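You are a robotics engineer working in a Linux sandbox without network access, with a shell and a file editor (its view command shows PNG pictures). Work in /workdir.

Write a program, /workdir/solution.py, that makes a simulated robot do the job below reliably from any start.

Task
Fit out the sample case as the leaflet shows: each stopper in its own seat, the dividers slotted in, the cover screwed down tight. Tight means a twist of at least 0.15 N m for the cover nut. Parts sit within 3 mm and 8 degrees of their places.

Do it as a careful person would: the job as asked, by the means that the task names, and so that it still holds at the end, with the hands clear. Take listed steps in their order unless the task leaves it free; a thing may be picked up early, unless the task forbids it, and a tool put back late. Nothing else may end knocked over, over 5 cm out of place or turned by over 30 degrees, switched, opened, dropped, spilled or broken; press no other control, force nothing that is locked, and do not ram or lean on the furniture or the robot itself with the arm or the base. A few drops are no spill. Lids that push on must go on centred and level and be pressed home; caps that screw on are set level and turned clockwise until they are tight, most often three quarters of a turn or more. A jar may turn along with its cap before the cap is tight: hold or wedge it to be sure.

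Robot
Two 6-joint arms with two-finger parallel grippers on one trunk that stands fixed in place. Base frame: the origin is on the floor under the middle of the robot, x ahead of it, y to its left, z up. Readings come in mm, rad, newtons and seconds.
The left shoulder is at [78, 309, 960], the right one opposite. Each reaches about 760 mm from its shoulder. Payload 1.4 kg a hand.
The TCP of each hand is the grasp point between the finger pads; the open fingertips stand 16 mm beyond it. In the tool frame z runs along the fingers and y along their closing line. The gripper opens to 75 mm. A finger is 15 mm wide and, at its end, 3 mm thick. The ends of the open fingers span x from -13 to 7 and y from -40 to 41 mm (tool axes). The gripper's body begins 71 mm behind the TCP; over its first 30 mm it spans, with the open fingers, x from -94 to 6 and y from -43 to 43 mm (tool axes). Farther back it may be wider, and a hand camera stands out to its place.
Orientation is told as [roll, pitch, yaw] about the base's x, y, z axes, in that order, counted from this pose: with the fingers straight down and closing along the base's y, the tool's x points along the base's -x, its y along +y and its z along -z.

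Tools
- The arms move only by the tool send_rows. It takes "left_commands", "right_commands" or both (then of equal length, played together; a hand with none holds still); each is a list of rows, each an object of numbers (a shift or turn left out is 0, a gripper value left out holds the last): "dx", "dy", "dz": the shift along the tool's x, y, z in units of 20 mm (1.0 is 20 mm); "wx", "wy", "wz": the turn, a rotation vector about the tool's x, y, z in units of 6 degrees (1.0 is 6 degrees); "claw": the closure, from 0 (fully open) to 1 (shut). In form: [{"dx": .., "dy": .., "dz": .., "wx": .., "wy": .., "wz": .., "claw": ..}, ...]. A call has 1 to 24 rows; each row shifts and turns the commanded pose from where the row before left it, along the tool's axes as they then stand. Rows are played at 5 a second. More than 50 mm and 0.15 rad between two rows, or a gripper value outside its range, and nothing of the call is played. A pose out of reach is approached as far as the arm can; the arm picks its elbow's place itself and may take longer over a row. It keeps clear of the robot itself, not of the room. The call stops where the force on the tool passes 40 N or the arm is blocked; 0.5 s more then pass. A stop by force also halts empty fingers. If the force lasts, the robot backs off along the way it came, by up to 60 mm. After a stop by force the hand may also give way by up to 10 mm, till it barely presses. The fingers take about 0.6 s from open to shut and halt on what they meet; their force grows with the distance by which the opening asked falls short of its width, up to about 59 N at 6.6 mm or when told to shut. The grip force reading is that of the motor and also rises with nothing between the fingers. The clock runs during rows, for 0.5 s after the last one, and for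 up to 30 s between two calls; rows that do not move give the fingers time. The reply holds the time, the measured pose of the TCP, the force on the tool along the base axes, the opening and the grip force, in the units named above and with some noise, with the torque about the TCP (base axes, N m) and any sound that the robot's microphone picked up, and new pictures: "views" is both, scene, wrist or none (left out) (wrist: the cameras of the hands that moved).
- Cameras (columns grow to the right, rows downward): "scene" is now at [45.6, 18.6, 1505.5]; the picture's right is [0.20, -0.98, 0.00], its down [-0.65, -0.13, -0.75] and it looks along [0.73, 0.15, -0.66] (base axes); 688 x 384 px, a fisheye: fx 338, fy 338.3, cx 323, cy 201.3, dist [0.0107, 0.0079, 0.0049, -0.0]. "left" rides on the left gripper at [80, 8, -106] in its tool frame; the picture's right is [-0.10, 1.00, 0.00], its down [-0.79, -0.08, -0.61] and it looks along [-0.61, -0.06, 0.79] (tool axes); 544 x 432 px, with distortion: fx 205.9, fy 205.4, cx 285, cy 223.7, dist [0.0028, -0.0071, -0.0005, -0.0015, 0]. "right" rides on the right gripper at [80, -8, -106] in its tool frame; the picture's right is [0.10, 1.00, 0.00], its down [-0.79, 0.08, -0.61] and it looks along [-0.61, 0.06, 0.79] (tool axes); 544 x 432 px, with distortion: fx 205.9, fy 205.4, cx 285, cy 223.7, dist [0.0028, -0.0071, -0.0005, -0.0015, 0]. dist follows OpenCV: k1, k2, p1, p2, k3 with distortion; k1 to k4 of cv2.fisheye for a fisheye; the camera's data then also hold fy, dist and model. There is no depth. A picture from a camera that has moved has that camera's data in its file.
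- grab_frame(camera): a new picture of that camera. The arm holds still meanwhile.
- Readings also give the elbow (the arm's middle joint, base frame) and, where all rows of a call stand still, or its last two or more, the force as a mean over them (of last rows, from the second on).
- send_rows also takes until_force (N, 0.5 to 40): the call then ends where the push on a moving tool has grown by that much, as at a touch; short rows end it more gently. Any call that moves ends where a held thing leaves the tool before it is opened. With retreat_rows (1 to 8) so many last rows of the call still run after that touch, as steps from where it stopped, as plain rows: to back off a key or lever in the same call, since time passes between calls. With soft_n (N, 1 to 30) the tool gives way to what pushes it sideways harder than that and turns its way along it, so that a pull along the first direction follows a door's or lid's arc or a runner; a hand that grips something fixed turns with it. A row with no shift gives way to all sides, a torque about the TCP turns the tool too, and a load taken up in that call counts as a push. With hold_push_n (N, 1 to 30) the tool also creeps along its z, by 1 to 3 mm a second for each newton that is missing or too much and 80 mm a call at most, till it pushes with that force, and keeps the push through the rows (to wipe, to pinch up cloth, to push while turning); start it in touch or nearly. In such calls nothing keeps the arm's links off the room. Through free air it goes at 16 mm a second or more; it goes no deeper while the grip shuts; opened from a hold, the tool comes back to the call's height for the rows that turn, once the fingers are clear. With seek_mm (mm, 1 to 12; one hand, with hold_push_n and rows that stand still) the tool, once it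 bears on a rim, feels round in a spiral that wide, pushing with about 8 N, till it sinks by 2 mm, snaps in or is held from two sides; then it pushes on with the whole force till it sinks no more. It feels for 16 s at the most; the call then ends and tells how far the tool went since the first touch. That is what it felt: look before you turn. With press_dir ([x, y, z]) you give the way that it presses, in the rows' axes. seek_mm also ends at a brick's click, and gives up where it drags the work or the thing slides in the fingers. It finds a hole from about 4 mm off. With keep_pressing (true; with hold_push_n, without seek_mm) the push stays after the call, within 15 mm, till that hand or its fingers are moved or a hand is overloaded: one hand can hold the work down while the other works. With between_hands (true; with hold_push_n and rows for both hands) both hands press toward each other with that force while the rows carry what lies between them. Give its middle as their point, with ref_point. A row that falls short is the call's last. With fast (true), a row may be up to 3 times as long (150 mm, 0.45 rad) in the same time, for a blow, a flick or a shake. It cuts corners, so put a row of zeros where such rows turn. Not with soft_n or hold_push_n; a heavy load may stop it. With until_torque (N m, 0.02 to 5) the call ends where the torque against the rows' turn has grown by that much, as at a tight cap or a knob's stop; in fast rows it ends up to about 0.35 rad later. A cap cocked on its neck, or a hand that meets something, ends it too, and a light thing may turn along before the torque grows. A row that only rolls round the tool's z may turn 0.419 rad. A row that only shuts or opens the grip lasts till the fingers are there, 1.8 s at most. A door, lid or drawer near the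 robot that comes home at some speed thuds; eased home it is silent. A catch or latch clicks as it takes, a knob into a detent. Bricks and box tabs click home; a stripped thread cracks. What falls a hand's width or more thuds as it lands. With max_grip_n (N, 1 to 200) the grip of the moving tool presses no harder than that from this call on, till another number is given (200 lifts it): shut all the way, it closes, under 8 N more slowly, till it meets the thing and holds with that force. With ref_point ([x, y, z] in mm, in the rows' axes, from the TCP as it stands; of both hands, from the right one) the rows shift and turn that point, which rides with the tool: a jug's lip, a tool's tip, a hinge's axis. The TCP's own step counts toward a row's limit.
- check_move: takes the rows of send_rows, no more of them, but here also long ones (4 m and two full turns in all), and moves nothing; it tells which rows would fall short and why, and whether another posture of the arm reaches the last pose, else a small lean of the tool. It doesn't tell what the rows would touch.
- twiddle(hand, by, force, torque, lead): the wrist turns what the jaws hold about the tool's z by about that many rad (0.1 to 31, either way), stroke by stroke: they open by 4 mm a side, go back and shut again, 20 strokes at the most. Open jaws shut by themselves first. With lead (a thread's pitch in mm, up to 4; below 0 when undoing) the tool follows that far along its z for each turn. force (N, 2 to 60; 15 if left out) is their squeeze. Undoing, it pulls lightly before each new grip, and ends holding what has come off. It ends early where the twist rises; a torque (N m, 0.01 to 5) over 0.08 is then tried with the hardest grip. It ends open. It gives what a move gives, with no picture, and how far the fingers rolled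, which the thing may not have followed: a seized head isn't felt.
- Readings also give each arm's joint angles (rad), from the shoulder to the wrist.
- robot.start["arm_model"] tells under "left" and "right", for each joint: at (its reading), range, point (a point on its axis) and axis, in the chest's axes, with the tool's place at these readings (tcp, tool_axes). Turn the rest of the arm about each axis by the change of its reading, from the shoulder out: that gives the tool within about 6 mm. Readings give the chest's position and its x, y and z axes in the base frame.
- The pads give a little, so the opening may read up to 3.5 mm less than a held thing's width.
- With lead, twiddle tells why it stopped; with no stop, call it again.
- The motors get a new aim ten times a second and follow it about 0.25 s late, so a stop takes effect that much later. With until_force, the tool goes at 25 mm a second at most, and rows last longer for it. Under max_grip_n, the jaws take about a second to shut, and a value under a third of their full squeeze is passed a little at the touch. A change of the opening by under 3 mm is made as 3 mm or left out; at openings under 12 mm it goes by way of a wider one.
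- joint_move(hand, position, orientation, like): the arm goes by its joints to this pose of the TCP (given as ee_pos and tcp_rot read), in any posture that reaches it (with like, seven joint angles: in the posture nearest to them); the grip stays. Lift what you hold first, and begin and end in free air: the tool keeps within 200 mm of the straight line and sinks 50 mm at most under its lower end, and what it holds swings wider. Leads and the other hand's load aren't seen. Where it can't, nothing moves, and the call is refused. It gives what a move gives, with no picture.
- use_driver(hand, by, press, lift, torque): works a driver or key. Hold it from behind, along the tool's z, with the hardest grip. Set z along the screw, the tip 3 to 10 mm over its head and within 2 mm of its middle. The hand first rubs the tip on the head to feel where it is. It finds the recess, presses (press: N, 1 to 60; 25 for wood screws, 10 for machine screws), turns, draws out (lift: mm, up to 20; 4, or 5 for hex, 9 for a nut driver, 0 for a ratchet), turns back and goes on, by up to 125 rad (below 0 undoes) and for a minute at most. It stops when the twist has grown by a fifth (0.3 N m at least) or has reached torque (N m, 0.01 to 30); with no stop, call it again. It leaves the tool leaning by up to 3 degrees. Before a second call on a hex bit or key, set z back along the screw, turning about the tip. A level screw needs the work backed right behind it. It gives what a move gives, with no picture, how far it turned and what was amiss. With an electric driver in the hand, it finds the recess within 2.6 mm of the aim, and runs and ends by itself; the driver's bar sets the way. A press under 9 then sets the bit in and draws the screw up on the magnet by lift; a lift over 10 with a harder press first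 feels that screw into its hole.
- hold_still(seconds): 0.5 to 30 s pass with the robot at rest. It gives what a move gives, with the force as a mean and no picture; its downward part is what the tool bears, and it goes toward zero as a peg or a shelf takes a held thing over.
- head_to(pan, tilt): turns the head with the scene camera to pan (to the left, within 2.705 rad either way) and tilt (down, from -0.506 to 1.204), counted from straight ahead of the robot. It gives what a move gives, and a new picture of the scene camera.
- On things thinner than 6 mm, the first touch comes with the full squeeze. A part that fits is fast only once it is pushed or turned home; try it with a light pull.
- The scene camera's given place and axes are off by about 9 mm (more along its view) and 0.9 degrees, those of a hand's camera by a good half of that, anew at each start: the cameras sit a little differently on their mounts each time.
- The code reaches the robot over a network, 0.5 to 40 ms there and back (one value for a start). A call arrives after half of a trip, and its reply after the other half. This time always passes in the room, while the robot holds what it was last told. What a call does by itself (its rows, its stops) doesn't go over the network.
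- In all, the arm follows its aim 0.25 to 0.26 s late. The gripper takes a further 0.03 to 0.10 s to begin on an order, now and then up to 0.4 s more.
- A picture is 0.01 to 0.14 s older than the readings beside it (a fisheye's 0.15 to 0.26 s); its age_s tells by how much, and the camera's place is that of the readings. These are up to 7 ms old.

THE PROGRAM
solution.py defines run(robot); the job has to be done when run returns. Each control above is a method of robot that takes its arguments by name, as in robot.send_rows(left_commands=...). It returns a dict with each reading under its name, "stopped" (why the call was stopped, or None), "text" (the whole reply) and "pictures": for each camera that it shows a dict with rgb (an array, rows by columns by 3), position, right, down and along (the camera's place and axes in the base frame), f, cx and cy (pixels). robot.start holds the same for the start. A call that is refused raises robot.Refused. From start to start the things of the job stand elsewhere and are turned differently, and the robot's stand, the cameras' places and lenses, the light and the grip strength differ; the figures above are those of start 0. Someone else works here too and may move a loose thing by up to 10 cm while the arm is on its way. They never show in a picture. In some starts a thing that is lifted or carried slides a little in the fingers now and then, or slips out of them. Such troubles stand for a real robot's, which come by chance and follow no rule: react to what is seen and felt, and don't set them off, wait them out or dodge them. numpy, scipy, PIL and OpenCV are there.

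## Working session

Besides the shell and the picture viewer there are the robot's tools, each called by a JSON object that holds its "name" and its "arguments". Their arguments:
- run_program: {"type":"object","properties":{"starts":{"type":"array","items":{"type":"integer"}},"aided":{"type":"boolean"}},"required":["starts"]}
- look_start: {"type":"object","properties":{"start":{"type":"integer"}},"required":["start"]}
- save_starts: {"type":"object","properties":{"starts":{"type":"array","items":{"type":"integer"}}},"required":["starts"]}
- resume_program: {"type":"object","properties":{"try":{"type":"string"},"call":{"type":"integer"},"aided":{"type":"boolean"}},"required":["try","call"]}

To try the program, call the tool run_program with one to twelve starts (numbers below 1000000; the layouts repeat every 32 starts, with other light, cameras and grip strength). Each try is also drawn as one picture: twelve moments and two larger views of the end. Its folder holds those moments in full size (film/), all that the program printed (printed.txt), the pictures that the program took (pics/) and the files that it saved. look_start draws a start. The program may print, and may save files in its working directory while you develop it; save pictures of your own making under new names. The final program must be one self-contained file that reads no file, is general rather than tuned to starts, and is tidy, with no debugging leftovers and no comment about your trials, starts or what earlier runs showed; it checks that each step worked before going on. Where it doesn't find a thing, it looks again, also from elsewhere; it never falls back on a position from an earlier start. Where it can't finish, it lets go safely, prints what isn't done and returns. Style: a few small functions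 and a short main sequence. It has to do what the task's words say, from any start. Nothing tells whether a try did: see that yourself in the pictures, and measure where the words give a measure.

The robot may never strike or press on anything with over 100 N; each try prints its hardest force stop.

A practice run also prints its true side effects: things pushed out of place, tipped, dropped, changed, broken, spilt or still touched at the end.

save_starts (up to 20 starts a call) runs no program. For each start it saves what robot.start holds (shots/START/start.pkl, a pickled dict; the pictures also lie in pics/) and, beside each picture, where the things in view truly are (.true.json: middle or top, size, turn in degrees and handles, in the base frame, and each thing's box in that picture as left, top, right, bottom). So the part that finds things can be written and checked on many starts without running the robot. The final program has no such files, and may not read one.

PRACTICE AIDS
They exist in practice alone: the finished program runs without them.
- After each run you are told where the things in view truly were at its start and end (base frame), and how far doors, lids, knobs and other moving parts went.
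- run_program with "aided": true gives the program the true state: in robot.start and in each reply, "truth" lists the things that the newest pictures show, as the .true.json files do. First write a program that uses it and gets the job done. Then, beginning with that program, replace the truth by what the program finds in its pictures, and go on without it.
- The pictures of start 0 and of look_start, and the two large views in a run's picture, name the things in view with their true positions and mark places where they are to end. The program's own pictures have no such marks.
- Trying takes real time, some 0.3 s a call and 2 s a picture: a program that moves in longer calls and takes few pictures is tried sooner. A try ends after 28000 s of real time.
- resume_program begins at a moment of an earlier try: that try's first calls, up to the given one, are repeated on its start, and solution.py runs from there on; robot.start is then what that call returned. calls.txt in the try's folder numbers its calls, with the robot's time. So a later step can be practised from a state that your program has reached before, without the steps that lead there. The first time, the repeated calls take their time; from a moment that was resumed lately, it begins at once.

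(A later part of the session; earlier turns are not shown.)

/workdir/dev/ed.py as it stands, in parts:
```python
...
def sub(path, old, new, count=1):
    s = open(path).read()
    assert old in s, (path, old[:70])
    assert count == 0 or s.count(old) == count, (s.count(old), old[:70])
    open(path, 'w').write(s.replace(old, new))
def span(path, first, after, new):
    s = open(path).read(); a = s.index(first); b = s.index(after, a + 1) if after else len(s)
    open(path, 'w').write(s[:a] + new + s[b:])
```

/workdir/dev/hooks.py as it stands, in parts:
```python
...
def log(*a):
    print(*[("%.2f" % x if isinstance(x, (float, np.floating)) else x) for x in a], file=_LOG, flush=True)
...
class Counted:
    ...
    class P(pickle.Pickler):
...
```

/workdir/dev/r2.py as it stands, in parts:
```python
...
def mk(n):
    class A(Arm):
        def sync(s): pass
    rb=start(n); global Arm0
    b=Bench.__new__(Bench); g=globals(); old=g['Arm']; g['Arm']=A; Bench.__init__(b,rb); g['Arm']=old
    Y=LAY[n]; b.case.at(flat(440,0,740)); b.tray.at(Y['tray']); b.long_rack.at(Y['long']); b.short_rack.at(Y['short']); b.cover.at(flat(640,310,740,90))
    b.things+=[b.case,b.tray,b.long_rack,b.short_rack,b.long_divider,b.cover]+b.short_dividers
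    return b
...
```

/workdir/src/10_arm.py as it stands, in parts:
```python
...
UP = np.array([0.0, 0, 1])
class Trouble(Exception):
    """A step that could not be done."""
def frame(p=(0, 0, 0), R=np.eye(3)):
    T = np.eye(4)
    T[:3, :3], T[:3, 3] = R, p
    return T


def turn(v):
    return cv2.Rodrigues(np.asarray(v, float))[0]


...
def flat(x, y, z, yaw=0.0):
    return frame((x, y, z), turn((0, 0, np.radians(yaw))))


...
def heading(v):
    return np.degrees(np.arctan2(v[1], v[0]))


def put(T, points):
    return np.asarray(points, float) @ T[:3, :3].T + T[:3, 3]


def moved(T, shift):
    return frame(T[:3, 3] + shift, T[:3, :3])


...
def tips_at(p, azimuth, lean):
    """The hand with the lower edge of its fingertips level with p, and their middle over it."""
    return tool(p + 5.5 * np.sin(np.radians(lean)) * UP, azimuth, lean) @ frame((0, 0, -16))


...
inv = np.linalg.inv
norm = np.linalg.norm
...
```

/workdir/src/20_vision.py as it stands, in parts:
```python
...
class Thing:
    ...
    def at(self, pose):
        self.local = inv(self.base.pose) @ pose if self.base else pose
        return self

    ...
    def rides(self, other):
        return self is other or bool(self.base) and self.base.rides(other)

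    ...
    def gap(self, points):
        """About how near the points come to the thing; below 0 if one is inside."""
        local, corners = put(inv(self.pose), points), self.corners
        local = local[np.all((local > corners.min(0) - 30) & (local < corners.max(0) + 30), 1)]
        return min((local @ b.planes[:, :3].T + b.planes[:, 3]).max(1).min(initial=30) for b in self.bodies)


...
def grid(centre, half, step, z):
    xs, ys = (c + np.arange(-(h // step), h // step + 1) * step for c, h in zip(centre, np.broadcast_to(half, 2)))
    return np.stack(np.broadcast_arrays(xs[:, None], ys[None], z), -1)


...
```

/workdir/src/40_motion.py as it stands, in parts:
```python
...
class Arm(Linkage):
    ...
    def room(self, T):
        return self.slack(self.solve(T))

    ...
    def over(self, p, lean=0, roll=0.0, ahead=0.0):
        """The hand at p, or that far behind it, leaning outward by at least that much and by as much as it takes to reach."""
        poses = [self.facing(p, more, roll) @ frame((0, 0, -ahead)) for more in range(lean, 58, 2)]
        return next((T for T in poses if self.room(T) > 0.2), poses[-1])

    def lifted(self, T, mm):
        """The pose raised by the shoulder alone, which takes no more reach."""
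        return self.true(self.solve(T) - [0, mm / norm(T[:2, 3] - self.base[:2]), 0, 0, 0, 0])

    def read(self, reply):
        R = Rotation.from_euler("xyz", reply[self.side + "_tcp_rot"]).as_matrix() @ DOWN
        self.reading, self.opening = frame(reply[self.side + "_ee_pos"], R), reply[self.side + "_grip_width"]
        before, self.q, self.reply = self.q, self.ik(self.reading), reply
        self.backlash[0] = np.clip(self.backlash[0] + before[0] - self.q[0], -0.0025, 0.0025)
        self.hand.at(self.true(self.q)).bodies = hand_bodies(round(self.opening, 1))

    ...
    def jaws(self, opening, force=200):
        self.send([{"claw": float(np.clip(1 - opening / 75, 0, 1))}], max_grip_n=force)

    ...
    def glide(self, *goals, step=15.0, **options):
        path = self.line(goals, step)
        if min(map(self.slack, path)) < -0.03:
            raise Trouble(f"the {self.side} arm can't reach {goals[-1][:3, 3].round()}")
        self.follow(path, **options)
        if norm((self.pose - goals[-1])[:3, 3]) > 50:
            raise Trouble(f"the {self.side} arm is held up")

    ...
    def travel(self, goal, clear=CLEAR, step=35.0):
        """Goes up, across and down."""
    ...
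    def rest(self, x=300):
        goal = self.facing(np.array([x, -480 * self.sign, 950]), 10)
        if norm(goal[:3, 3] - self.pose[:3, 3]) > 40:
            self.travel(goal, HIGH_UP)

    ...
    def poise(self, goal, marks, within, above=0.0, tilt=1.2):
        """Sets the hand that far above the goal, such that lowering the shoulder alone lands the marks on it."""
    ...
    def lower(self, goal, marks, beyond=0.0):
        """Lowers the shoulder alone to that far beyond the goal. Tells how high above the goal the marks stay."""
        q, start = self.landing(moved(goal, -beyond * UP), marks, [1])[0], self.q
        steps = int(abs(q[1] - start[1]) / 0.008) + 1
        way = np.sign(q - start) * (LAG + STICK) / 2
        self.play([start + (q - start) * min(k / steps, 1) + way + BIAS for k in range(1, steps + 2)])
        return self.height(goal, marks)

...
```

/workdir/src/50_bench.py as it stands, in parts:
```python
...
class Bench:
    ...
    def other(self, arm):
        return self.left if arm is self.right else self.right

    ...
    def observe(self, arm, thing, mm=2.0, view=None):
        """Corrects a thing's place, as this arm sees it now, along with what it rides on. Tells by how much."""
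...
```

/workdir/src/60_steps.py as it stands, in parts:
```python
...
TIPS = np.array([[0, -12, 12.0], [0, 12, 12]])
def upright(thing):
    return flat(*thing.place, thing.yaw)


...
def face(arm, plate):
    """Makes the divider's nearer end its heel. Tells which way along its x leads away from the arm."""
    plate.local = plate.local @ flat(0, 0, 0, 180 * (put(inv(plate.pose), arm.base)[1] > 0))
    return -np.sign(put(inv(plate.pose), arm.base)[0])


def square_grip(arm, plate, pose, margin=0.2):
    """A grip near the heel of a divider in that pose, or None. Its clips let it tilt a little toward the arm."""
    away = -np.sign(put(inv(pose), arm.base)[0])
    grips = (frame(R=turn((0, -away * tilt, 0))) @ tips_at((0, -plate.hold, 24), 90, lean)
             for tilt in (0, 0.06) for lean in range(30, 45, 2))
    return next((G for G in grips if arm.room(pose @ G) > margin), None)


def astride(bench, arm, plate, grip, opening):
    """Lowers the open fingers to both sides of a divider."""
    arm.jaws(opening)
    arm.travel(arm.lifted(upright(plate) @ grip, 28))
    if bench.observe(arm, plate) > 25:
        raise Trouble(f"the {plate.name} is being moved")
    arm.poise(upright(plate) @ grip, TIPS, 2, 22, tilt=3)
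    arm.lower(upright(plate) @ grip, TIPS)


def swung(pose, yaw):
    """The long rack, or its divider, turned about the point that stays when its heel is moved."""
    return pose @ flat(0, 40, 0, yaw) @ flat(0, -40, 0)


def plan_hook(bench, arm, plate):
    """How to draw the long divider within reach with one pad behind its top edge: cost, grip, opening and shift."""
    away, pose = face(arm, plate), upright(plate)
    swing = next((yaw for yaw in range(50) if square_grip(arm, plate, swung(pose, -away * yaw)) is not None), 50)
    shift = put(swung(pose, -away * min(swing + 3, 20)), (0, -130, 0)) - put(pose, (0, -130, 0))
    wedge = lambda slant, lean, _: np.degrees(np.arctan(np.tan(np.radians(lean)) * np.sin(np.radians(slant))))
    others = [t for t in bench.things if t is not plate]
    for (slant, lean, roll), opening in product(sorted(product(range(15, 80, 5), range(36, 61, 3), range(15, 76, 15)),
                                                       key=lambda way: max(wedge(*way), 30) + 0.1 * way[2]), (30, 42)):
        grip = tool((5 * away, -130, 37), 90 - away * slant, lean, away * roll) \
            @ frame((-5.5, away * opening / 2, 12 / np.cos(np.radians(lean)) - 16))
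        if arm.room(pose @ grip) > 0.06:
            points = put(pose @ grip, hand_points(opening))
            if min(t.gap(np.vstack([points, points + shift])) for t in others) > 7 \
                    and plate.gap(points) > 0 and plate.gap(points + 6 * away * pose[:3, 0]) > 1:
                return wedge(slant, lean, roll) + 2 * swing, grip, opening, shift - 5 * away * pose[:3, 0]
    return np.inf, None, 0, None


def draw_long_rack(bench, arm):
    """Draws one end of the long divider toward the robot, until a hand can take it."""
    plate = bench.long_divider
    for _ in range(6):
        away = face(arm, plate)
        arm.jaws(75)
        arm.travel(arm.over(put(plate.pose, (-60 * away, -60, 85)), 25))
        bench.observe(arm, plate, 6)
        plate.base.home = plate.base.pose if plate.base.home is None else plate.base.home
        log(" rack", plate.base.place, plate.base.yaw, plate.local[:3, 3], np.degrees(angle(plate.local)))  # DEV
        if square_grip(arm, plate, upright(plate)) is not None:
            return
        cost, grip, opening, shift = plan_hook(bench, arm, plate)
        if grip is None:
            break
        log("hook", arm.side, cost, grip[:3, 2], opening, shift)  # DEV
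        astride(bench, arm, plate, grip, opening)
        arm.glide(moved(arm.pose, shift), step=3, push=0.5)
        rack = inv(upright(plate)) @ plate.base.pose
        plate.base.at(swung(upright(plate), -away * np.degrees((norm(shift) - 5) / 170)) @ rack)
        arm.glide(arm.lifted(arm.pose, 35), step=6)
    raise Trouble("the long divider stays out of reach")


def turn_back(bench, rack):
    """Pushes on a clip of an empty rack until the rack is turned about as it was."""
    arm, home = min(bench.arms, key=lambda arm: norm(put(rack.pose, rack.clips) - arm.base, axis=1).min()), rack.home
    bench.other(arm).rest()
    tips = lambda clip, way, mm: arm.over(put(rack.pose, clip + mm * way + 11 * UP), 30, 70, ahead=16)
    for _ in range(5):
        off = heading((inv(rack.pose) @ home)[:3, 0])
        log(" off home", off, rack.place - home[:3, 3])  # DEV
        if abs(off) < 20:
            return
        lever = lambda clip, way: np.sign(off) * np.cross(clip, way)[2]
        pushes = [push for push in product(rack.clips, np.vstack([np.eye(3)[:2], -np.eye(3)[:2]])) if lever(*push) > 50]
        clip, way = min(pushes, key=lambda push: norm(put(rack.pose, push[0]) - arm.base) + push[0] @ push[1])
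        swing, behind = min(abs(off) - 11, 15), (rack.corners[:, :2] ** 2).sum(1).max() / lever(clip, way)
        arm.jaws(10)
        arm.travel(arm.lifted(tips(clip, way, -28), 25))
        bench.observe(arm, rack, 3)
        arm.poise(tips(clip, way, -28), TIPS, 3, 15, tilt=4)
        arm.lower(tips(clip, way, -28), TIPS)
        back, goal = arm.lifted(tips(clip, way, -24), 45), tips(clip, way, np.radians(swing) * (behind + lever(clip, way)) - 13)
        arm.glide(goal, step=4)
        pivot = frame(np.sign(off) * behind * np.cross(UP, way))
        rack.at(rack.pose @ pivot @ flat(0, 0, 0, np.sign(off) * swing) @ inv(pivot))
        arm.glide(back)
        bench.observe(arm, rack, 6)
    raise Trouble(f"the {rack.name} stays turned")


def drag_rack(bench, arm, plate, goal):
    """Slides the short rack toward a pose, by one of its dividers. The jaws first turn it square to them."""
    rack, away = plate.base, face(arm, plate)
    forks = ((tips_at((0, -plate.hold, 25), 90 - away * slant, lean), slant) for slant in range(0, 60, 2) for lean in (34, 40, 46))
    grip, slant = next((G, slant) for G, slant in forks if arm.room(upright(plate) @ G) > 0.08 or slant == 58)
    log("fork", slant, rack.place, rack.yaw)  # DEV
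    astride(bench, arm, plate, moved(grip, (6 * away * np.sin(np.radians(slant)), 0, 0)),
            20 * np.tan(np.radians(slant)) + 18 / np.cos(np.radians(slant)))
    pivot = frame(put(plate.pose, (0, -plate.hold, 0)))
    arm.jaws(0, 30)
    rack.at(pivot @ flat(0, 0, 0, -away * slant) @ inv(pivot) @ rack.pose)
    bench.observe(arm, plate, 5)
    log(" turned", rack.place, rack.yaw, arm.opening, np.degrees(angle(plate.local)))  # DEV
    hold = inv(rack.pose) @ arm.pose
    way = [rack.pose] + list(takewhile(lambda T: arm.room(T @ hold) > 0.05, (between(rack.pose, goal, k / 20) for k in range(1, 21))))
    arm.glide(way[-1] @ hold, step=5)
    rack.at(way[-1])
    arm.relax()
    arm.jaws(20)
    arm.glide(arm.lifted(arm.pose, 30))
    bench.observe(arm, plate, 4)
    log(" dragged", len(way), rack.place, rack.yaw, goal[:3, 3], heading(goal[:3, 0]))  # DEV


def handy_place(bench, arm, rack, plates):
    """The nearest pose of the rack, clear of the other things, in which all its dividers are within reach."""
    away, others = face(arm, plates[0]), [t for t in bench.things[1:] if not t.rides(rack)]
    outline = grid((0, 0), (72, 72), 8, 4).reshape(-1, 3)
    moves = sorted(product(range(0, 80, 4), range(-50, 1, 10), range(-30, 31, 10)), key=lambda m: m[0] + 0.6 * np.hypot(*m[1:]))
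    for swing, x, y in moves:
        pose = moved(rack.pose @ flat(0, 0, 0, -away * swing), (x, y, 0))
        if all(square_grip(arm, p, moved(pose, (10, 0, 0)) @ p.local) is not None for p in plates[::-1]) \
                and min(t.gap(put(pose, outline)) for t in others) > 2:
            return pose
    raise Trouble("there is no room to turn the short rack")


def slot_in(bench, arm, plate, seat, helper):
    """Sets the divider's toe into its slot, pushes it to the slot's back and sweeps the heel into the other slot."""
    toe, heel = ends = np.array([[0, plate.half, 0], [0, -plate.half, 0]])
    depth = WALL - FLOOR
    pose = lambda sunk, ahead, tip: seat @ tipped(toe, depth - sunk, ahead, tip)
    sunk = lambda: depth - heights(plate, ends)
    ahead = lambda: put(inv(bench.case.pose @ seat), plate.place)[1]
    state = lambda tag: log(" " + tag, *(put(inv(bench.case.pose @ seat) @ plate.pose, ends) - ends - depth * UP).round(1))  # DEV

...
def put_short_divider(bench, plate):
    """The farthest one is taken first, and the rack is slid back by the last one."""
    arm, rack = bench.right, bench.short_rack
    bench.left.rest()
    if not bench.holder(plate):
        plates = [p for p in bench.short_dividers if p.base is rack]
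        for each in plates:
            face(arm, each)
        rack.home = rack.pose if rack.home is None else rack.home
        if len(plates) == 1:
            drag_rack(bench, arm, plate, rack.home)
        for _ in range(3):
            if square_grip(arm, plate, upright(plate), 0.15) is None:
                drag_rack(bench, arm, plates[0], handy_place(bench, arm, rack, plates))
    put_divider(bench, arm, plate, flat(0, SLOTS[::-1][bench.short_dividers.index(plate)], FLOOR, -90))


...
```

```bash
cd /workdir && cat dev/hooks.py dev/full.py dev/build.sh dev/lg.sh dev/dv.py dev/r2.py dev/ed.py
```

```text
# ---- dev only
import pickle, time, os, re
_T0 = time.time()
np.set_printoptions(suppress=True, precision=2, linewidth=200)
_LOG = open("log.txt", "w"); _N = [0]; SAVE = [True]
def log(*a):
    print(*[("%.2f" % x if isinstance(x, (float, np.floating)) else x) for x in a], file=_LOG, flush=True)
def show(view, things, wanted, match):
    _N[0] += 1
    log("  [%03d] fit" % _N[0], ",".join(t.name[:10] for t in wanted[:1]), "%.2f" % match, "n=%d" % sum(t.seen for t in wanted))
    if SAVE[0]:
        k = 2
        im = cv2.resize((255 * (view.rgb[:, :, ::-1] / 255) ** 0.8).astype(np.uint8), None, fx=k, fy=k, interpolation=cv2.INTER_CUBIC)
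        try:
            for u in view.pixels(view.outlines(things, wanted, 4.0)[0]):
                cv2.circle(im, tuple(np.int32((u + .5) * k * 16 - 8)), 14, (255, 255, 0), -1, cv2.LINE_AA, 4)
        except Exception as e: pass
        cv2.imwrite("f%03d.jpg" % _N[0], im if view.data["model"] == "fisheye" else im[::-1, ::-1], [1, 88])
def snap(b, arm, wanted): show(arm.view(), b.things + [arm.hand], wanted, 0)
def truth(robot, name, camera="scene"):
    t = robot.grab_frame(camera=camera).get("truth") or []
    return [(np.round(x["centre"], 1), x["yaw"]) for x in t if name in x["name"]]
def extra(r): return [l for l in r['text'].split('\n') if not l.startswith(('left_', 'right_', 'chest', 'head', 't:'))]
TRUTH = {}
class Counted:
    def __init__(self, robot, n=0): self.r, self.n, self.start, self.Refused, self.t = robot, n, robot.start, robot.Refused, 0
    def __getattr__(self, k):
        def f(**a):
            self.n += 1
            r = getattr(self.r, k)(**a)
            self.t = r.get("t", self.t)
            if r.get("truth"): TRUTH["last"] = r["truth"]
            for l in r["text"].split("\n"):
                if re.search("sound|thud|click|crack|left the|leaves", l, re.I): log("  HEARD", self.t, l[:150])
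            return r
        return f
def trouble(b):
    r = b.robot.grab_frame(camera="scene")
    _N[0] += 1; cv2.imwrite("f%03d.jpg" % _N[0], r["pictures"]["scene"]["rgb"][:, :, ::-1]); log("  [%03d] trouble scene" % _N[0])
    for a in b.arms:
        r = b.robot.grab_frame(camera=a.side)
        _N[0] += 1; cv2.imwrite("f%03d.jpg" % _N[0], r["pictures"][a.side]["rgb"][::-1, ::-1, ::-1]); log("  [%03d] trouble" % _N[0], a.side, a.opening)
    try: save(b, "tr%03d" % _N[0])
    except Exception as e: log("no save", e)
_run, _insist = run, insist
def insist(b, step, *things):
    log("STEP", step.__name__, *[t.name for t in things], b.robot.t, "call", b.robot.n, "real", int(time.time() - _T0))
    _insist(b, step, *things)
    T = TRUTH.get("last", []); c = [x for x in T if x["name"] == "sample case"]
    for t in things:
        if c and t.rides(b.case) and t in b.stoppers + b.short_dividers + [b.long_divider]:
            C = flat(*c[0]["centre"][:2], TABLE, c[0]["yaw"] + 90)
            for x in T:
                p = put(inv(C), x["centre"])
                if x["name"] == t.name and norm(p[:2] - t.local[:2, 3]) < 20: log(" TRUE", p.round(1), "tilt", x["tilt"])
def save(b, name):
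    for a in b.arms: a.reply = {k: v for k, v in a.reply.items() if k != 'pictures'}
    class P(pickle.Pickler):
        def persistent_id(s, o):
            if o is b.robot: return 'robot'
            if isinstance(o, type) and globals().get(o.__name__) is o and o.__name__ in ('Body', 'Thing', 'Arm', 'Bench', 'View'): return o.__name__
    b.calls = b.robot.n
    with open(name + '.ck', 'wb') as f: P(f).dump(b)
    log('SAVED', name, 'call', b.calls, 't', max(a.reply['t'] for a in b.arms))
def load(robot, path):
    robot = Counted(robot)
    class U(pickle.Unpickler):
        def persistent_load(s, k): return robot if k == 'robot' else globals()[k]
    b = U(open('/workdir/runs/' + path + '.ck', 'rb')).load(); robot.n = b.calls
    return b
def run(robot):
    import traceback
    try: main(robot)
    except Exception: log('CRASH', traceback.format_exc()[-900:]); print('CRASH')
def renew(b):
    """new models into an old checkpoint"""
    b.case.bodies = make_case(make_stoppers()).bodies
    if not hasattr(b, 'studs'):
        b.studs = [make_stud().on(b.case, flat(x, y, WALL)) for x, y in STUDS]; b.things += b.studs
    for t, n in zip([b.table, b.tray] + b.stoppers + b.nuts + b.short_dividers + [b.long_divider], [make_table(), make_tray()] + make_stoppers() + [make_nut()] * 4 + [make_short_divider()] * 4 + [make_long_divider()]):
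        t.bodies = n.bodies
        t.__dict__.update({k: v for k, v in n.__dict__.items() if k not in ("base", "local")})
    for t in b.things + [a.hand for a in b.arms]: t.play = IN_CLIPS if t.base in (b.long_rack, b.short_rack) else None
    b.long_rack.clips = make_rack("", (18, 70), 60, (0,)).clips; b.short_rack.clips = make_rack("", (72, 55), 45, RACK_PLACES).clips
    b.cover.bodies = make_cover('haze' if b.cover.base is b.case else 'glass').bodies
    return b
DUMP = [40]
def dump(b, view, arm, loose, wanted, sway):
    if not SAVE[0] or DUMP[0] <= 0: return
    DUMP[0] -= 1
    T = b.in_view(arm); ix = lambda t: -1 if t is None else T.index(t) if t in T else -2
    pickle.dump(dict(pic=view.data, cam=view.pose, things=[(t.name, ix(t.base), t.local, t.pose) for t in T], w=arm and arm.opening,
                     loose={ix(t): s for t, s in loose.items()}, wanted=[ix(t) for t in wanted], sway=sway), open('d%03d.pkl' % _N[0], 'wb'))
def spy(b, thing):
    t = b.robot.grab_frame(camera="scene").get("truth") or []
    t = [x for x in t if x["name"] == thing.name]
    if t:
        x = min(t, key=lambda x: norm(np.array(x["centre"]) - thing.place)); log(" true", np.array(x["centre"]), x["yaw"])
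def main(robot):
    robot = Counted(robot)
    _run(robot)
    log("END", robot.t, "real", int(time.time() - _T0))
#!/bin/bash
# usage: dev/build.sh [dev files appended after the source]
cd /workdir; cat src/*.py "$@" > solution.py; python -c "import ast;ast.parse(open('solution.py').read())" && wc -l solution.py
#!/bin/bash
# compact log view: dev/lg.sh RUN [first] [count]; poise runs are shown as count + last state
python - "$@" <<'P'
import sys,glob,re
a=sys.argv[1:]; L=open(glob.glob('/workdir/runs/'+a[0]+'*')[0]+'/log.txt').read().split('\n'); out=['']; n=0
for i,l in enumerate(L):
    if 'nudge' in l or re.match(r' *m \d',l) or not l.strip(): continue
    l=re.sub(r' +',' ',l).replace('[ ','[').replace(' ]',']')
    if l.startswith(' poise'):
        n+=1; last=l[7:]; continue
    if n: out[-1]+=' P%d(%s)'%(n,last); n=0
    m=re.match(r' \[(\d+)\] fit (.*) ([\d.]+) n=',l)
    if m: out[-1]+=(' %d:%s%s'%(int(m[1]),m[2].replace(' ','')[:4],m[3][1:])) if float(m[3])<float(__import__("os").environ.get("Q",0.55)) else ""
    elif l.startswith(' '): out[-1]+=' |'+l
    else: out.append(l)
f=int(a[1]) if len(a)>1 else 0; c=int(a[2]) if len(a)>2 else 90
for l in out[f:][:c]: print(l[:int(__import__("os").environ.get("W",700))])
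P
import glob,pickle,sys,time
import numpy as np
np.set_printoptions(suppress=True,precision=2,linewidth=200)
for f in sorted(glob.glob('/workdir/src/*.py')): exec(compile(open(f).read(),f,'exec'))
def draw(view,things,wanted,k=2,box=None,gamma=0.8,flip=True):
    im=cv2.resize((255*(view.rgb[:,:,::-1]/255)**gamma).astype(np.uint8),None,fx=k,fy=k,interpolation=cv2.INTER_CUBIC)
    P=view.outlines(things,wanted,3.0)[0]
    for u in view.pixels(P): cv2.circle(im,tuple(np.int32((u+.5)*k*16-8)),int(14),(255,255,0),-1,cv2.LINE_AA,4)
    if box: im=im[int(box[1]*k):int(box[3]*k),int(box[0]*k):int(box[2]*k)]
    return im[::-1,::-1].copy() if flip else im
def sheet(ims,cols,out='/workdir/tmp/a.png'):
    H=max(i.shape[0] for i in ims);W=max(i.shape[1] for i in ims)
    ims=[cv2.copyMakeBorder(i,0,H-i.shape[0],0,W-i.shape[1],0) for i in ims]
    while len(ims)%cols: ims.append(ims[0]*0)
    cv2.imwrite(out,np.vstack([np.hstack(ims[i:i+cols]) for i in range(0,len(ims),cols)]))
def log(*a): pass
def show(*a): pass
def dump(*a): pass
def catalogue():
    st = make_stoppers()
    L = [make_table(), make_tray(), make_case(st), make_stud(), make_cover(), make_nut(), make_long_divider(), make_short_divider(),
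         make_rack("long rack", (18, 70), 60, (0,)), make_rack("short rack", (72, 55), 45, RACK_PLACES), *st]
    return {t.name: t for t in L}
CAT = None
def undump(path):
    import copy
    global CAT
    CAT = CAT or catalogue()
    d = pickle.load(open(path, 'rb')); T = []
    for name, base, local, pose in d['things']:
        t = Thing('hand', hand_bodies(round(d['w'] or 40, 1))) if name == 'hand' else copy.copy(CAT[name])
        T.append(t)
    for t, (name, base, local, pose) in zip(T, d['things']):
        t.base, t.local = (T[base], local) if base >= 0 else (None, pose)
        if name == 'cover' and base >= 0 and T[base].name == 'case': t.bodies = make_cover('haze').bodies
    v = View(d['pic'], d['cam'])
    hands = [t for t in T if t.name == 'hand']
    hand = min(hands, key=lambda h: norm(h.place - v.pose[:3, 3])) if hands else None
    return v, T, {T[k]: s for k, s in d['loose'].items()}, [T[k] for k in d['wanted']], hand, d['sway']
exec(open('/workdir/dev/dv.py').read()); __name__='x'; exec(open('/workdir/dev/lay.py').read())
def mk(n):
    class A(Arm):
        def sync(s): pass
    rb=start(n); global Arm0
    b=Bench.__new__(Bench); g=globals(); old=g['Arm']; g['Arm']=A; Bench.__init__(b,rb); g['Arm']=old
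    Y=LAY[n]; b.case.at(flat(440,0,740)); b.tray.at(Y['tray']); b.long_rack.at(Y['long']); b.short_rack.at(Y['short']); b.cover.at(flat(640,310,740,90))
    b.things+=[b.case,b.tray,b.long_rack,b.short_rack,b.long_divider,b.cover]+b.short_dividers
    return b
for n in range(32):
    b=mk(n); t=time.time(); o=[]
    b.long_rack.at(moved(b.long_rack.pose,(5,0,0)))
    for a in b.arms:
        c,G,w,sh=plan_hook(b,a,b.long_divider); o.append('%s %.0f'%(a.side[0],c)+(' sw%d'%next(y for y in range(60) if square_grip(a,b.long_divider,swung(upright(b.long_divider),-face(a,b.long_divider)*y)) is not None) if G is not None else ''))
    t1=time.time()-t; t=time.time(); a=b.right; P=b.short_dividers; [face(a,p) for p in P]; home=b.short_rack.pose; b.things.remove(b.long_divider)
    try:
        H=handy_place(b,a,b.short_rack,P); d=inv(home)@H
        k=next(k for k in range(20,-1,-1) if square_grip(a,P[0],between(H,home,k/20)@P[0].local) is not None); e=inv(home)@between(H,home,k/20)
        o.append('short yaw %.0f -> turn %.0f shift %s left %.0f %.0f'%(heading(home[:,0]),heading(d[:,0]),(H-home)[:2,3].round(),heading(e[:,0]),norm(e[:2,3])))
    except Trouble as e: o.append(str(e))
    print(n,*o,'%.1f %.1f'%(t1,time.time()-t))
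A, V, M, N, B, S, H = ['/workdir/' + p for p in ('src/10_arm.py', 'src/20_vision.py', 'src/30_models.py', 'src/40_motion.py', 'src/50_bench.py', 'src/60_steps.py', 'dev/hooks.py')]
def sub(path, old, new, count=1):
    s = open(path).read()
    assert old in s, (path, old[:70])
    assert count == 0 or s.count(old) == count, (s.count(old), old[:70])
    open(path, 'w').write(s.replace(old, new))
def span(path, first, after, new):
    s = open(path).read(); a = s.index(first); b = s.index(after, a + 1) if after else len(s)
    open(path, 'w').write(s[:a] + new + s[b:])
```

```bash
cd /workdir && time python dev/r2.py; cat dev/lay.py
```

```text
0 l 70 sw21 r 76 sw23 short yaw -28 -> turn -32 shift [0. 0.] left 0 0 0.3 0.4
1 l 91 sw28 r 106 sw32 short yaw 24 -> turn 36 shift [0. 0.] left -0 0 0.6 0.5
2 l 70 sw21 r 117 sw36 short yaw 7 -> turn 52 shift [0. 0.] left 13 0 1.2 1.1
3 l 91 sw28 r 119 sw36 short yaw 34 -> turn 24 shift [0. 0.] left 0 0 0.7 0.2
4 l inf r 85 sw26 short yaw 15 -> turn 44 shift [0. 0.] left 7 0 0.6 0.8
5 l 117 sw36 r 84 sw26 short yaw 33 -> turn 36 shift [0. 0.] left -0 0 0.6 0.6
6 l 109 sw33 r 69 sw21 short yaw -12 -> turn -48 shift [0. 0.] left -5 0 0.5 0.9
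7 l 97 sw30 r 76 sw23 short yaw 18 -> turn 56 shift [-20. -10.] left 22 9 0.5 1.5
8 l 124 sw38 r 85 sw27 short yaw 13 -> turn 48 shift [0. 0.] left 12 0 0.6 0.9
9 l 102 sw32 r 78 sw24 short yaw -5 -> turn 60 shift [0. 0.] left 21 0 0.4 1.1
10 l 98 sw30 r 98 sw30 short yaw 21 -> turn 44 shift [0. 0.] left 4 0 0.5 0.7
11 l 91 sw28 r 113 sw34 short yaw -26 -> turn -32 shift [0. 0.] left 0 0 0.5 0.4
12 l 91 sw28 r 80 sw25 short yaw -16 -> turn -56 shift [0. 0.] left -14 0 0.4 1.1
13 l 108 sw33 r 87 sw27 short yaw -24 -> turn -48 shift [-10.   0.] left -10 2 0.6 1.1
14 l 91 sw28 r 117 sw35 short yaw 26 -> turn 36 shift [0. 0.] left -0 0 0.7 0.5
15 l 101 sw31 r 89 sw28 short yaw -28 -> turn -28 shift [0. 0.] left 0 0 0.5 0.3
16 l 122 sw37 r 76 sw23 short yaw -33 -> turn -44 shift [0. 0.] left -2 0 0.6 0.8
17 l 108 sw33 r 80 sw26 short yaw 26 -> turn 36 shift [0. 0.] left -0 0 0.5 0.5
18 l 59 sw17 r 62 sw17 short yaw 19 -> turn 48 shift [0. 0.] left 7 0 0.2 0.7
19 l 128 sw38 r 109 sw32 short yaw -13 -> turn -52 shift [0. 0.] left -16 0 0.6 0.9
20 l 87 sw27 r 87 sw27 short yaw 6 -> turn 56 shift [0. 0.] left 20 0 0.4 1.0
21 l 112 sw34 r 76 sw23 short yaw 8 -> turn 44 shift [0. 0.] left 11 0 0.5 0.7
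22 l inf r 78 sw24 short yaw -15 -> turn -40 shift [0. 0.] left -4 0 0.5 0.6
23 l 78 sw25 r 105 sw33 short yaw 36 -> turn 40 shift [0. 0.] left 0 0 0.4 0.6
24 l 97 sw30 r 83 sw25 short yaw -8 -> turn -60 shift [0. 0.] left -21 0 0.5 1.1
25 l 119 sw36 r 100 sw30 short yaw 10 -> turn 56 shift [0. 0.] left 20 0 0.6 1.0
26 l inf r 75 sw23 short yaw -6 -> turn -64 shift [0. 0.] left -26 0 0.4 1.3
27 l 64 sw20 r 105 sw33 short yaw 2 -> turn 72 shift [0. 0.] left 32 0 0.4 1.4
28 l 80 sw25 r inf short yaw -16 -> turn -44 shift [0. 0.] left -7 0 0.8 1.3
29 l 97 sw31 r inf short yaw 0 -> turn -60 shift [0. 0.] left -21 0 1.2 1.2
30 l 74 sw23 r 76 sw23 short yaw 15 -> turn 40 shift [0. 0.] left 4 0 0.8 0.7
31 l 112 sw34 r 53 sw15 short yaw 9 -> turn 52 shift [0. 0.] left 13 0 0.9 1.5
exec(open('/workdir/dev/dv.py').read())
import json
class Rb: pass
def start(n):
    rb=Rb(); rb.start=pickle.load(open(f'/workdir/shots/{n}/start.pkl','rb')); return rb
def layout(n):
    tr={}
    for f in glob.glob(f'/workdir/shots/{n}/**/*.true.json',recursive=True):
        d=json.load(open(f)); d=d if isinstance(d,list) else d.get('things',d)
        for t in d: tr.setdefault(t['name'],{})[tuple(t['centre'])]=t
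    one=lambda k:list(tr[k].values())[0]
    P=lambda k:flat(*one(k)['centre'][:2],740,one(k)['yaw']+90)
    c=(np.array(one('plastic-top stopper')['centre'])+one('short wine cork')['centre'])/2
    sd=np.array(sorted(tr['short divider']))
    yaw=one('short divider')['yaw']+90; r=sd[0]+54*np.array([np.cos(np.radians(yaw)),np.sin(np.radians(yaw)),0])
    return dict(case=P('sample case'),long=P('long divider'),tray=flat(c[0],c[1],740,one('jar bung')['yaw']+90),short=flat(r[0],r[1],740,yaw),n=len(sd))
LAY=[layout(n) for n in range(32)]
if __name__=='__main__':
    for n,L in enumerate(LAY): print(n,' '.join('%s(%4.0f,%4.0f,%3.0f)'%(k,*L[k][:2,3],heading(L[k][:,0])) for k in ('case','long','tray','short')),L['n'])
real	0m56.483s
user	0m50.401s
sys	0m0.605s
```

```bash
cd /workdir && grep -n "STEP" runs/040_start1/log.txt | tail -14; Q=.5 W=900 dev/lg.sh 040_start1 0 200 | tail -14
```

```text
917:STEP put_stopper tapered flask cork 681.30 call 564 real 555
971:STEP put_long_divider long divider 717.20 call 597 real 591
1083:STEP turn_back long rack 818.50 call 677 real 700
1093:STEP put_short_divider short divider 835.90 call 688 real 711
1683:STEP put_short_divider short divider 1364.20 call 1035 real 1411
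1761:STEP put_short_divider short divider 1412.20 call 1079 real 1481
1864:STEP put_short_divider short divider 1467.00 call 1127 real 1585
1965:STEP turn_back short rack 1535.60 call 1189 real 1691
1967:STEP put_cover cover 1541.70 call 1191 real 1694
2038:STEP screw_nut cover nut 1599.70 call 1239 real 1759
2259:STEP screw_nut cover nut 1953.10 call 1441 real 2278
2394:STEP screw_nut cover nut 2261.20 call 1600 real 2779
2525:STEP screw_nut cover nut 2572.10 call 1759 real 3275
2684:STEP return_case 2922.30 call 1945 real 3895
STEP put_cover cover 1541.70 call 1191 real 1694
cover [0. -0.64 -0.77] 1553.30 P3(0.54 0.54 h 0.9) | gripped 15.90 [-1.46 0.72 0.02] P16(1.22 0.90 h 2.9) | entered -8.93 | seated [-0.05 0.1 0.83] | cover on 0.80 [0.27 -0.21 45.44] [435.48 -5.18 740.] -0.87
STEP screw_nut cover nut 1599.70 call 1239 real 1759
nut left 1599.70 P6(0.40 0.83 h -0.1) | gripped 24.60 [0.08 0.07 -0.18] P9(0.17 0.51 h 6.7) | entered -5.35 | seated [0.88 0.14 -0.14] | t100:0.07  P12(1.19 1.45 h -0.3) | t203:0.05  P2(0.64 1.33 h 1.1) | t203:0.05  P3(1.51 1.86 h -1.1) | t203:0.04  P2(0.34 1.39 h -0.7) | t203:0.05  P2(0.57 1.41 h -0.8) | t203:0.04  P6(1.14 1.40 h 0.5) | t203:0.07  P2(0.78 1.50 h -0.4) | t203:0.04  P4(0.31 1.86 h -0.3) | t203:0.06  P2(0.94 1.50 h -0.4) | t202:0.03  P8(2.20 1.98 h 1.0) | t203:0.06  P16(2.95 1.58 h 2.2) | t71:0.07 stop P7(0.69 1.01 h 0.9) | t12:0.16  | t2:0.10  | t2:0.13  | t1:0.20  | t1:0.28  | t1:0.27  | t1:0.32 
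STEP screw_nut cover nut 1953.10 call 1441 real 2278
nut left 1953.10 P2(0.15 0.62 h 0.7) | gripped 24.60 [-0.35 0.24 -0.61] P6(0.27 0.19 h 6.1) | entered -5.18 | seated [0.74 -0.34 -0.43] | t99:0.05  P5(1.00 1.30 h -1.1) | t203:0.03  P3(0.56 0.94 h 1.1) | t203:0.03  P3(0.51 1.03 h 0.9) | t203:0.05  P3(0.67 1.21 h -0.1) | t203:0.09  P4(0.90 1.36 h -0.4) | t203:0.08  P2(0.30 1.41 h -0.5) | t203:0.05  P2(1.27 1.34 h 1.0) | t203:0.04  P3(0.70 1.17 h 0.8) | t203:0.06  P5(1.16 1.31 h -0.6) | t203:0.04  P2(0.18 1.15 h -1.1) | t203:0.04  P3(0.96 1.08 h -0.6) | t51:0.02 stop P1(0.37 0.50 h 0.3) | t11:0.25  | t1:0.30 
STEP screw_nut cover nut 2261.20 call 1600 real 2779
nut right 1546.50 P7(0.09 0.72 h 0.4) | gripped 24.60 [-1.57 0.16 -1.21] P5(0.47 0.57 h 6.2) | entered -4.93 | seated [-1.2 1.33 -0.81] | t102:0.06  P2(1.10 1.47 h 0.6) | t203:0.05  P2(0.85 1.26 h -0.8) | t203:0.07  P2(0.62 0.91 h -0.1) | t203:0.08  P3(1.42 0.77 h -0.3) | t203:0.06  P2(0.98 1.17 h 0.5) | t203:0.08  P3(0.76 1.10 h 0.6) | t203:0.06  P2(1.09 1.09 h -0.4) | t203:0.05  P2(0.40 1.17 h 0.6) | t203:0.03  P2(0.64 1.10 h 0.4) | t202:0.07  P2(1.59 1.05 h 1.0) | t203:0.08  P2(0.83 0.58 h -0.9) | t39:0.05 stop P2(1.95 1.02 h 0.3) | t11:0.20  | t1:0.24  | t1:0.27  | t1:0.28  | t1:0.29  | t1:0.31 
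STEP screw_nut cover nut 2572.10 call 1759 real 3275
nut right 2572.10 P3(0.75 0.76 h 1.1) | gripped 24.20 [-1.33 -0.54 -1.07] P4(0.37 0.10 h 3.6) | entered -4.81 | seated [-0.22 -0. -0.34] | t102:0.07  P3(0.58 1.29 h 0.0) | t203:0.04  P1(1.63 1.05 h -0.9) | t202:0.03  P3(0.58 1.33 h 0.1) | t203:0.05  P7(0.63 0.97 h 0.7) | t203:0.05  P5(0.64 0.84 h -0.0) | t203:0.05  P3(0.74 1.50 h 0.9) | t203:0.04  P2(0.76 1.80 h 1.2) | t203:0.03  P2(0.26 1.49 h -0.6) | t203:0.02  P3(0.41 1.84 h 1.2) | t203:0.03  P3(1.14 2.17 h 0.0) | t203:0.05  P2(1.26 0.12 h -0.4) | t25:0.00 stop P1(2.11 0.99 h -0.3) | t13:0.04  | t2:0.03  | t2:0.04  | t2:0.04  | t2:0.05  | t2:0.06  | t3:0.07  | t3:0.04  | t4:0.08  | t3:0.06  P4(0.82 0.41 h -0.7) | t104:0.03 stop P4(0.43 0.75 h -1.0) | t10:0.35 
STEP return_case 2922.30 call 1945 real 3895
case [547.89 1.27 740.] -4.97 [-5.1, -2.0, 1.2]
case [560.72 -0.24 740.] -5.13 [-6.2, -2.3, 1.0]
END 2942.70 real 3926
```

```bash
cd /workdir && cat > tmp/e1.py <<'E'
exec(open('/workdir/dev/ed.py').read())
sub(S, '''    forks = ((tips_at((0, -plate.hold, 25), 90 - away * slant, lean), slant) for slant in range(0, 60, 2) for lean in (34, 40, 46))
''', '''    forks = ((tips_at((0, -plate.hold, 25), 90 - away * slant, lean), slant) for slant in range(0, 60, 2) for lean in (46, 36))
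''')
span(S, 'def handy_place(', 'def slot_in(', '''def handy_place(bench, arm, rack, plates):
    """The pose nearest to the rack's home, clear of the other things, in which its dividers are within reach."""
    away, others = face(arm, plates[0]), [t for t in bench.things[1:] if not t.rides(rack)]
    outline = grid((0, 0), (72, 72), 8, 4).reshape(-1, 3)
    moves = [m for m in product(range(0, 84, 3), range(-30, 1, 10), range(-30, 31, 10)) if np.hypot(*m[1:]) < 33]
    for swing, x, y in sorted(moves, key=lambda m: max(m[0], 12) + 0.12 * len(plates) * np.hypot(*m[1:])):
        pose = moved(rack.home @ flat(0, 0, 0, -away * swing), (x, y, 0))
        if all(square_grip(arm, p, moved(pose, (3 * len(plates) - 3, 0, 0)) @ p.local) is not None for p in plates[::-1]) \\
                and min(t.gap(put(pose, outline)) for t in others) > 2:
            return pose
    raise Trouble("there is no room to turn the short rack")


''')
sub(S, '''        if len(plates) == 1:
            drag_rack(bench, arm, plate, rack.home)
        for _ in range(3):
            if square_grip(arm, plate, upright(plate), 0.15) is None:
''', '''        for homeward in (len(plates) == 1, False, False):
            if homeward or square_grip(arm, plate, upright(plate), 0.15) is None:
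''')
E
python tmp/e1.py && cat > dev/r3.py <<'E'
exec(open('/workdir/dev/r2.py').read().split('for n in range(32)')[0])
for n in range(32):
    b=mk(n); t=time.time(); a=b.right; P=b.short_dividers; [face(a,p) for p in P]; home=b.short_rack.home=b.short_rack.pose; b.things.remove(b.long_divider)
    try:
        H=handy_place(b,a,b.short_rack,P); d=inv(home)@H; b.short_rack.at(H)
        E=handy_place(b,a,b.short_rack,P[:1]); e=inv(home)@E
        G=tips_at((0,-40,25),90,46)
        print(n,'turn %.0f %s  last %.0f %s room %.2f'%(heading(d[:,0]),(H-home)[:2,3].round(),heading(e[:,0]),(E-home)[:2,3].round(),a.room(E@P[0].local@G)),'%.1f'%(time.time()-t))
    except Trouble as e: print(n,e)
E
python dev/r3.py; Q=.5 W=1200 dev/lg.sh 040_start7 0 200 | grep -A12 "STEP turn_back short"
```

```text
0 turn -30 [0. 0.]  last 0 [0. 0.] room 0.34 0.4
1 turn 36 [0. 0.]  last -0 [0. 0.] room 0.02 0.5
2 turn 51 [0. 0.]  last 12 [-10.   0.] room 0.01 0.9
3 turn 24 [0. 0.]  last 0 [0. 0.] room 0.60 0.2
4 turn 42 [0. 0.]  last 6 [0. 0.] room -0.21 0.6
5 turn 33 [0. 0.]  last 0 [0. 0.] room 0.30 0.4
6 turn -45 [0. 0.]  last -6 [0. 0.] room -0.02 0.6
7 turn 51 [-30.   0.]  last 12 [-30.   0.] room -0.01 1.5
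8 turn 48 [0. 0.]  last 12 [0. 0.] room 0.08 0.8
9 turn 60 [0. 0.]  last 15 [-20. -10.] room -0.21 1.4
10 turn 42 [0. 0.]  last 6 [0. 0.] room 0.03 0.6
11 turn -27 [-10.   0.]  last -0 [0. 0.] room 0.27 0.4
12 turn -48 [-10.   0.]  last -12 [-10.   0.] room -0.05 0.8
13 turn -42 [-20.   0.]  last -12 [0. 0.] room 0.10 0.7
14 turn 36 [0. 0.]  last 0 [0. 0.] room 0.16 0.5
15 turn -27 [0. 0.]  last 0 [0. 0.] room 0.45 0.3
16 turn -36 [-10.   0.]  last -3 [0. 0.] room 0.11 0.5
17 turn 36 [0. 0.]  last 0 [0. 0.] room 0.10 0.4
18 turn 42 [-10.   0.]  last 9 [0. 0.] room 0.07 0.6
19 turn -51 [0. 0.]  last -12 [-10.   0.] room -0.21 0.7
20 turn 54 [0. 0.]  last 12 [-20.   0.] room -0.21 0.8
21 turn 45 [0. 0.]  last 12 [0. 0.] room 0.07 0.7
22 turn -42 [0. 0.]  last -6 [0. 0.] room 0.06 0.7
23 turn 39 [0. 0.]  last 0 [0. 0.] room 0.20 0.7
24 turn -57 [0. 0.]  last -12 [-20.  10.] room -0.21 1.2
25 turn 57 [0. 0.]  last 12 [-20. -10.] room -0.21 1.1
26 turn -63 [0. 0.]  last -15 [-30.   0.] room -0.21 1.2
27 turn 60 [-20. -10.]  last 21 [-30.   0.] room -0.21 1.4
28 turn -42 [0. 0.]  last -6 [0. 0.] room -0.21 0.5
29 turn -57 [0. 0.]  last -12 [-30.   0.] room -0.21 1.0
30 turn 39 [0. 0.]  last 6 [0. 0.] room 0.06 0.5
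31 turn 51 [0. 0.]  last 12 [-10.   0.] room 0.09 0.7
STEP turn_back short rack 1042.80 call 867 real 1084 | off home -31.97 [0.46 2.97 0.] P1(2.80 1.30 h 17.3)
TROUBLE the right arm can't reach [780. -247. 760.] 1056.30 | [404] trouble scene | [405] trouble left 74.30 | [406] trouble right 9.40
SAVED tr406 call 877 t 1056.30 | spot case [0.27 0.08 0.06] | again case [438.46 6.51 740.] -1.05 | spot short rack [0.36 0.1 0.1] | again short rack [766.71 -293.5 740.] 51.74 | off home -32.45 [2.89 3.52 0.] P3(1.14 1.48 h 18.8)
TROUBLE the right arm can't reach [781. -251. 760.] 1078.60 | [411] trouble scene | [412] trouble left 74.30 | [413] trouble right 10.40
SAVED tr413 call 895 t 1078.60 | spot case [0.27 0.07 0.07] | again case [438.45 6.48 740.] -1.01 | spot short rack [0.36 0.11 0.1] | again short rack [766.24 -293.23 740.] 51.79 | off home -32.50 [2.42 3.79 0.] P2(0.58 1.45 h 15.5)
TROUBLE the right arm can't reach [781. -250. 760.] 1098.90 | [418] trouble scene | [419] trouble left 74.30 | [420] trouble right 10.40
SAVED tr420 call 912 t 1098.90 | spot case [0.27 0.07 0.06] | again case [438.64 6.5 740.] -1.00 | spot short rack [0.36 0.11 0.09] | again short rack [766.66 -293.3 740.] 51.65 | off home -32.36 [2.84 3.72 0.] P2(1.96 1.92 h 18.5)
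TROUBLE the right arm can't reach [780. -250. 760.] 1119.40 | [425] trouble scene | [426] trouble left 74.30 | [427] trouble right 10.40
SAVED tr427 call 929 t 1119.40 | spot case [0.27 0.08 0.06] | again case [438.61 6.52 740.] -0.99 | spot short rack [0.36 0.11 0.1] | again short rack [766.55 -293.26 740.] 51.60 | off home -32.31 [2.73 3.75 0.] P2(0.63 1.67 h 16.7)
TROUBLE the right arm can't reach [782. -250. 760.] 1140.10 | [432] trouble scene | [433] trouble left 74.30 | [434] trouble right 10.40
SAVED tr434 call 946 t 1140.10
END 1150.80 real 1160
```

```bash
cd /workdir && cat > tmp/e2.py <<'E'
exec(open('/workdir/dev/ed.py').read())
sub(S, '''    forks = ((tips_at((0, -plate.hold, 25), 90 - away * slant, lean), slant) for slant in range(0, 60, 2) for lean in (46, 36))
''', '''    forks = [(square_grip(arm, plate, goal), 0)] + [(tips_at((0, -plate.hold, 25), 90 - away * s, 46), s) for s in range(0, 60, 2)]
''')
span(S, 'def square_grip(', 'def astride(', '''def square_grip(arm, plate, rack_pose, margin=0.2):
    """A grip near the heel of a divider whose rack stands in that pose, or None. Its clips let it tilt a little toward the arm."""
    pose = rack_pose @ inv(plate.base.pose) @ upright(plate)
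    away = -np.sign(put(inv(pose), arm.base)[0])
    grips = (frame(R=turn((0, -away * tilt, 0))) @ tips_at((0, -plate.hold, 24), 90, lean)
             for tilt in (0, 0.06) for lean in range(30, 45, 2))
    return next((G for G in grips if arm.room(pose @ G) > margin), None)


''')
sub(S, 'square_grip(arm, plate, swung(pose, -away * yaw))', 'square_grip(arm, plate, swung(plate.base.pose, pose, -away * yaw))')
span(S, 'def swung(', 'def plan_hook(', '''def swing(plate, yaw):
    """A turn of the long divider and its rack about the point that stays when its heel is moved."""
    pivot = upright(plate) @ flat(0, 40, 0)
    return pivot @ flat(0, 0, 0, yaw) @ inv(pivot)


''')
span(S, '    swing = next((yaw for yaw in range(50)', '    wedge = lambda', '''    needed = next((yaw for yaw in range(50) if square_grip(arm, plate, swing(plate, -away * yaw) @ plate.base.pose) is not None), 50)
    shift = put(swing(plate, -away * min(needed + 3, 20)) @ pose, (0, -130, 0)) - put(pose, (0, -130, 0))
''')
sub(S, 'return wedge(slant, lean, roll) + 2 * swing, grip', 'return wedge(slant, lean, roll) + 2 * needed, grip')
sub(S, 'if square_grip(arm, plate, upright(plate)) is not None:', 'if square_grip(arm, plate, rack.pose) is not None:')
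sub(S, '''    plate = bench.long_divider
    for _ in range(6):''', '''    plate, rack = bench.long_divider, bench.long_rack
    for _ in range(6):''')
sub(S, 'plate.base.home = plate.base.pose if plate.base.home is None else plate.base.home', 'rack.home = rack.pose if rack.home is None else rack.home')
sub(S, '''        rack = inv(upright(plate)) @ plate.base.pose
        plate.base.at(swung(upright(plate), -away * np.degrees((norm(shift) - 5) / 170)) @ rack)
''', '''        rack.at(swing(plate, -away * np.degrees((norm(shift) - 5) / 170)) @ rack.pose)
''')
sub(S, 'square_grip(arm, plate, upright(plate), 0.15)', 'square_grip(arm, plate, plate.base.pose, 0.15)', 2)
sub(S, '''    for swing, x, y in sorted(moves, key=lambda m: max(m[0], 12) + 0.12 * len(plates) * np.hypot(*m[1:])):
        pose = moved(rack.home @ flat(0, 0, 0, -away * swing), (x, y, 0))
        if all(square_grip(arm, p, moved(pose, (3 * len(plates) - 3, 0, 0)) @ p.local) is not None for p in plates[::-1]) \\''',
'''    for yaw, x, y in sorted(moves, key=lambda m: max(m[0], 12) + 0.12 * len(plates) * np.hypot(*m[1:])):
        pose = moved(rack.home @ flat(0, 0, 0, -away * yaw), (x, y, 0))
        if all(square_grip(arm, p, moved(pose, (3 * len(plates) - 3, 0, 0))) is not None for p in plates[::-1]) \\''')
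span(S, 'def turn_back(', 'def drag_rack(', '''def turn_back(bench, rack):
    """Pushes on a clip of an empty rack until the rack is turned about as it was."""
    arm = min(bench.arms, key=lambda arm: norm(put(rack.pose, rack.clips) - arm.base, axis=1).min())
    bench.other(arm).rest()
    tips = lambda clip, way, mm: arm.over(put(rack.pose, clip + mm * way + 11 * UP), 30, 70, ahead=16)
    for _ in range(5):
        off = heading((inv(rack.pose) @ rack.home)[:3, 0])
        log(" off home", off, rack.place - rack.home[:3, 3])  # DEV
        lever = lambda clip, way: np.sign(off) * np.cross(clip, way)[2]
        if abs(off) < 20:
            return
        pushes = [push for push in product(rack.clips, np.vstack([np.eye(3)[:2], -np.eye(3)[:2]])) if lever(*push) > 40]
        clip, way = min(pushes, key=lambda push: norm(put(rack.pose, push[0]) - arm.base) + push[0] @ push[1])
        behind = (rack.corners[:, :2] ** 2).sum(1).max() / lever(clip, way)
        goal = lambda yaw: tips(clip, way, np.radians(yaw) * (behind + lever(clip, way)) - 13)
        yaw = next((yaw for yaw in np.arange(min(abs(off) - 11, 15), 3, -1) if arm.room(goal(yaw)) > 0.03), 0)
        if not yaw:
            break
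        arm.jaws(10)
        arm.travel(arm.lifted(tips(clip, way, -28), 25))
        bench.observe(arm, rack, 3)
        arm.poise(tips(clip, way, -28), TIPS, 3, 15, tilt=4)
        arm.lower(tips(clip, way, -28), TIPS)
        back, pivot = arm.lifted(tips(clip, way, -24), 45), frame(np.sign(off) * behind * np.cross(UP, way))
        arm.glide(goal(yaw), step=4)
        rack.at(rack.pose @ pivot @ flat(0, 0, 0, np.sign(off) * yaw) @ inv(pivot))
        arm.glide(back)
        bench.observe(arm, rack, 6)
    if abs(off) > 28:
        raise Trouble(f"the {rack.name} stays turned")


''')
E
python tmp/e2.py && sed -i 's/square_grip(a,b.long_divider,swung(upright(b.long_divider),-face(a,b.long_divider)\*y))/square_grip(a,b.long_divider,swing(b.long_divider,-face(a,b.long_divider)*y)@b.long_rack.pose)/' dev/r2.py && python dev/r3.py | sed -n '8p;27,28p'; for s in 1 6 7; do Q=.5 W=700 dev/lg.sh 040_start$s 0 200 | grep -A0 "STEP turn_back"; done; grep -h "off home" runs/03*/log.txt | head -40
```

```text
7 turn 51 [-30.   0.]  last 12 [-30.   0.] room -0.01 1.5
26 turn -63 [0. 0.]  last -15 [-30.   0.] room -0.21 2.1
27 turn 60 [-20. -10.]  last 21 [-30.   0.] room -0.21 2.2
STEP turn_back long rack 818.50 call 677 real 700 | off home -26.40 [-18.88 -5.41 0.] P2(1.58 1.56 h 17.9) | off home -13.79 [-10.92 1.14 0.]
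--
STEP turn_back short rack 1535.60 call 1189 real 1691 | off home -9.81 [9.73 -0.29 0.]
STEP turn_back long rack 700.40 call 564 real 587 | off home 22.23 [-22.3 6.31 0.] P3(0.40 1.55 h 18.2) | off home 12.86 [-10.77 -3.38 0.]
--
STEP turn_back short rack 983.30 call 799 real 961 | off home 11.46 [6.89 -1.7 0.]
STEP turn_back long rack 677.00 call 563 real 581 | off home 21.10 [-17.97 6.1 0.] P2(2.15 2.24 h 10.9) | off home 15.47 [0.3 0.27 0.]
--
STEP turn_back short rack 1042.80 call 867 real 1084 | off home -31.97 [0.46 2.97 0.] P1(2.80 1.30 h 17.3)
 off home -21.56 [-14.89  -6.59   0.  ]
 off home -9.06 [-1.15 -0.75  0.  ]
 off home -19.09 [-10.92  -4.87   0.  ]
```

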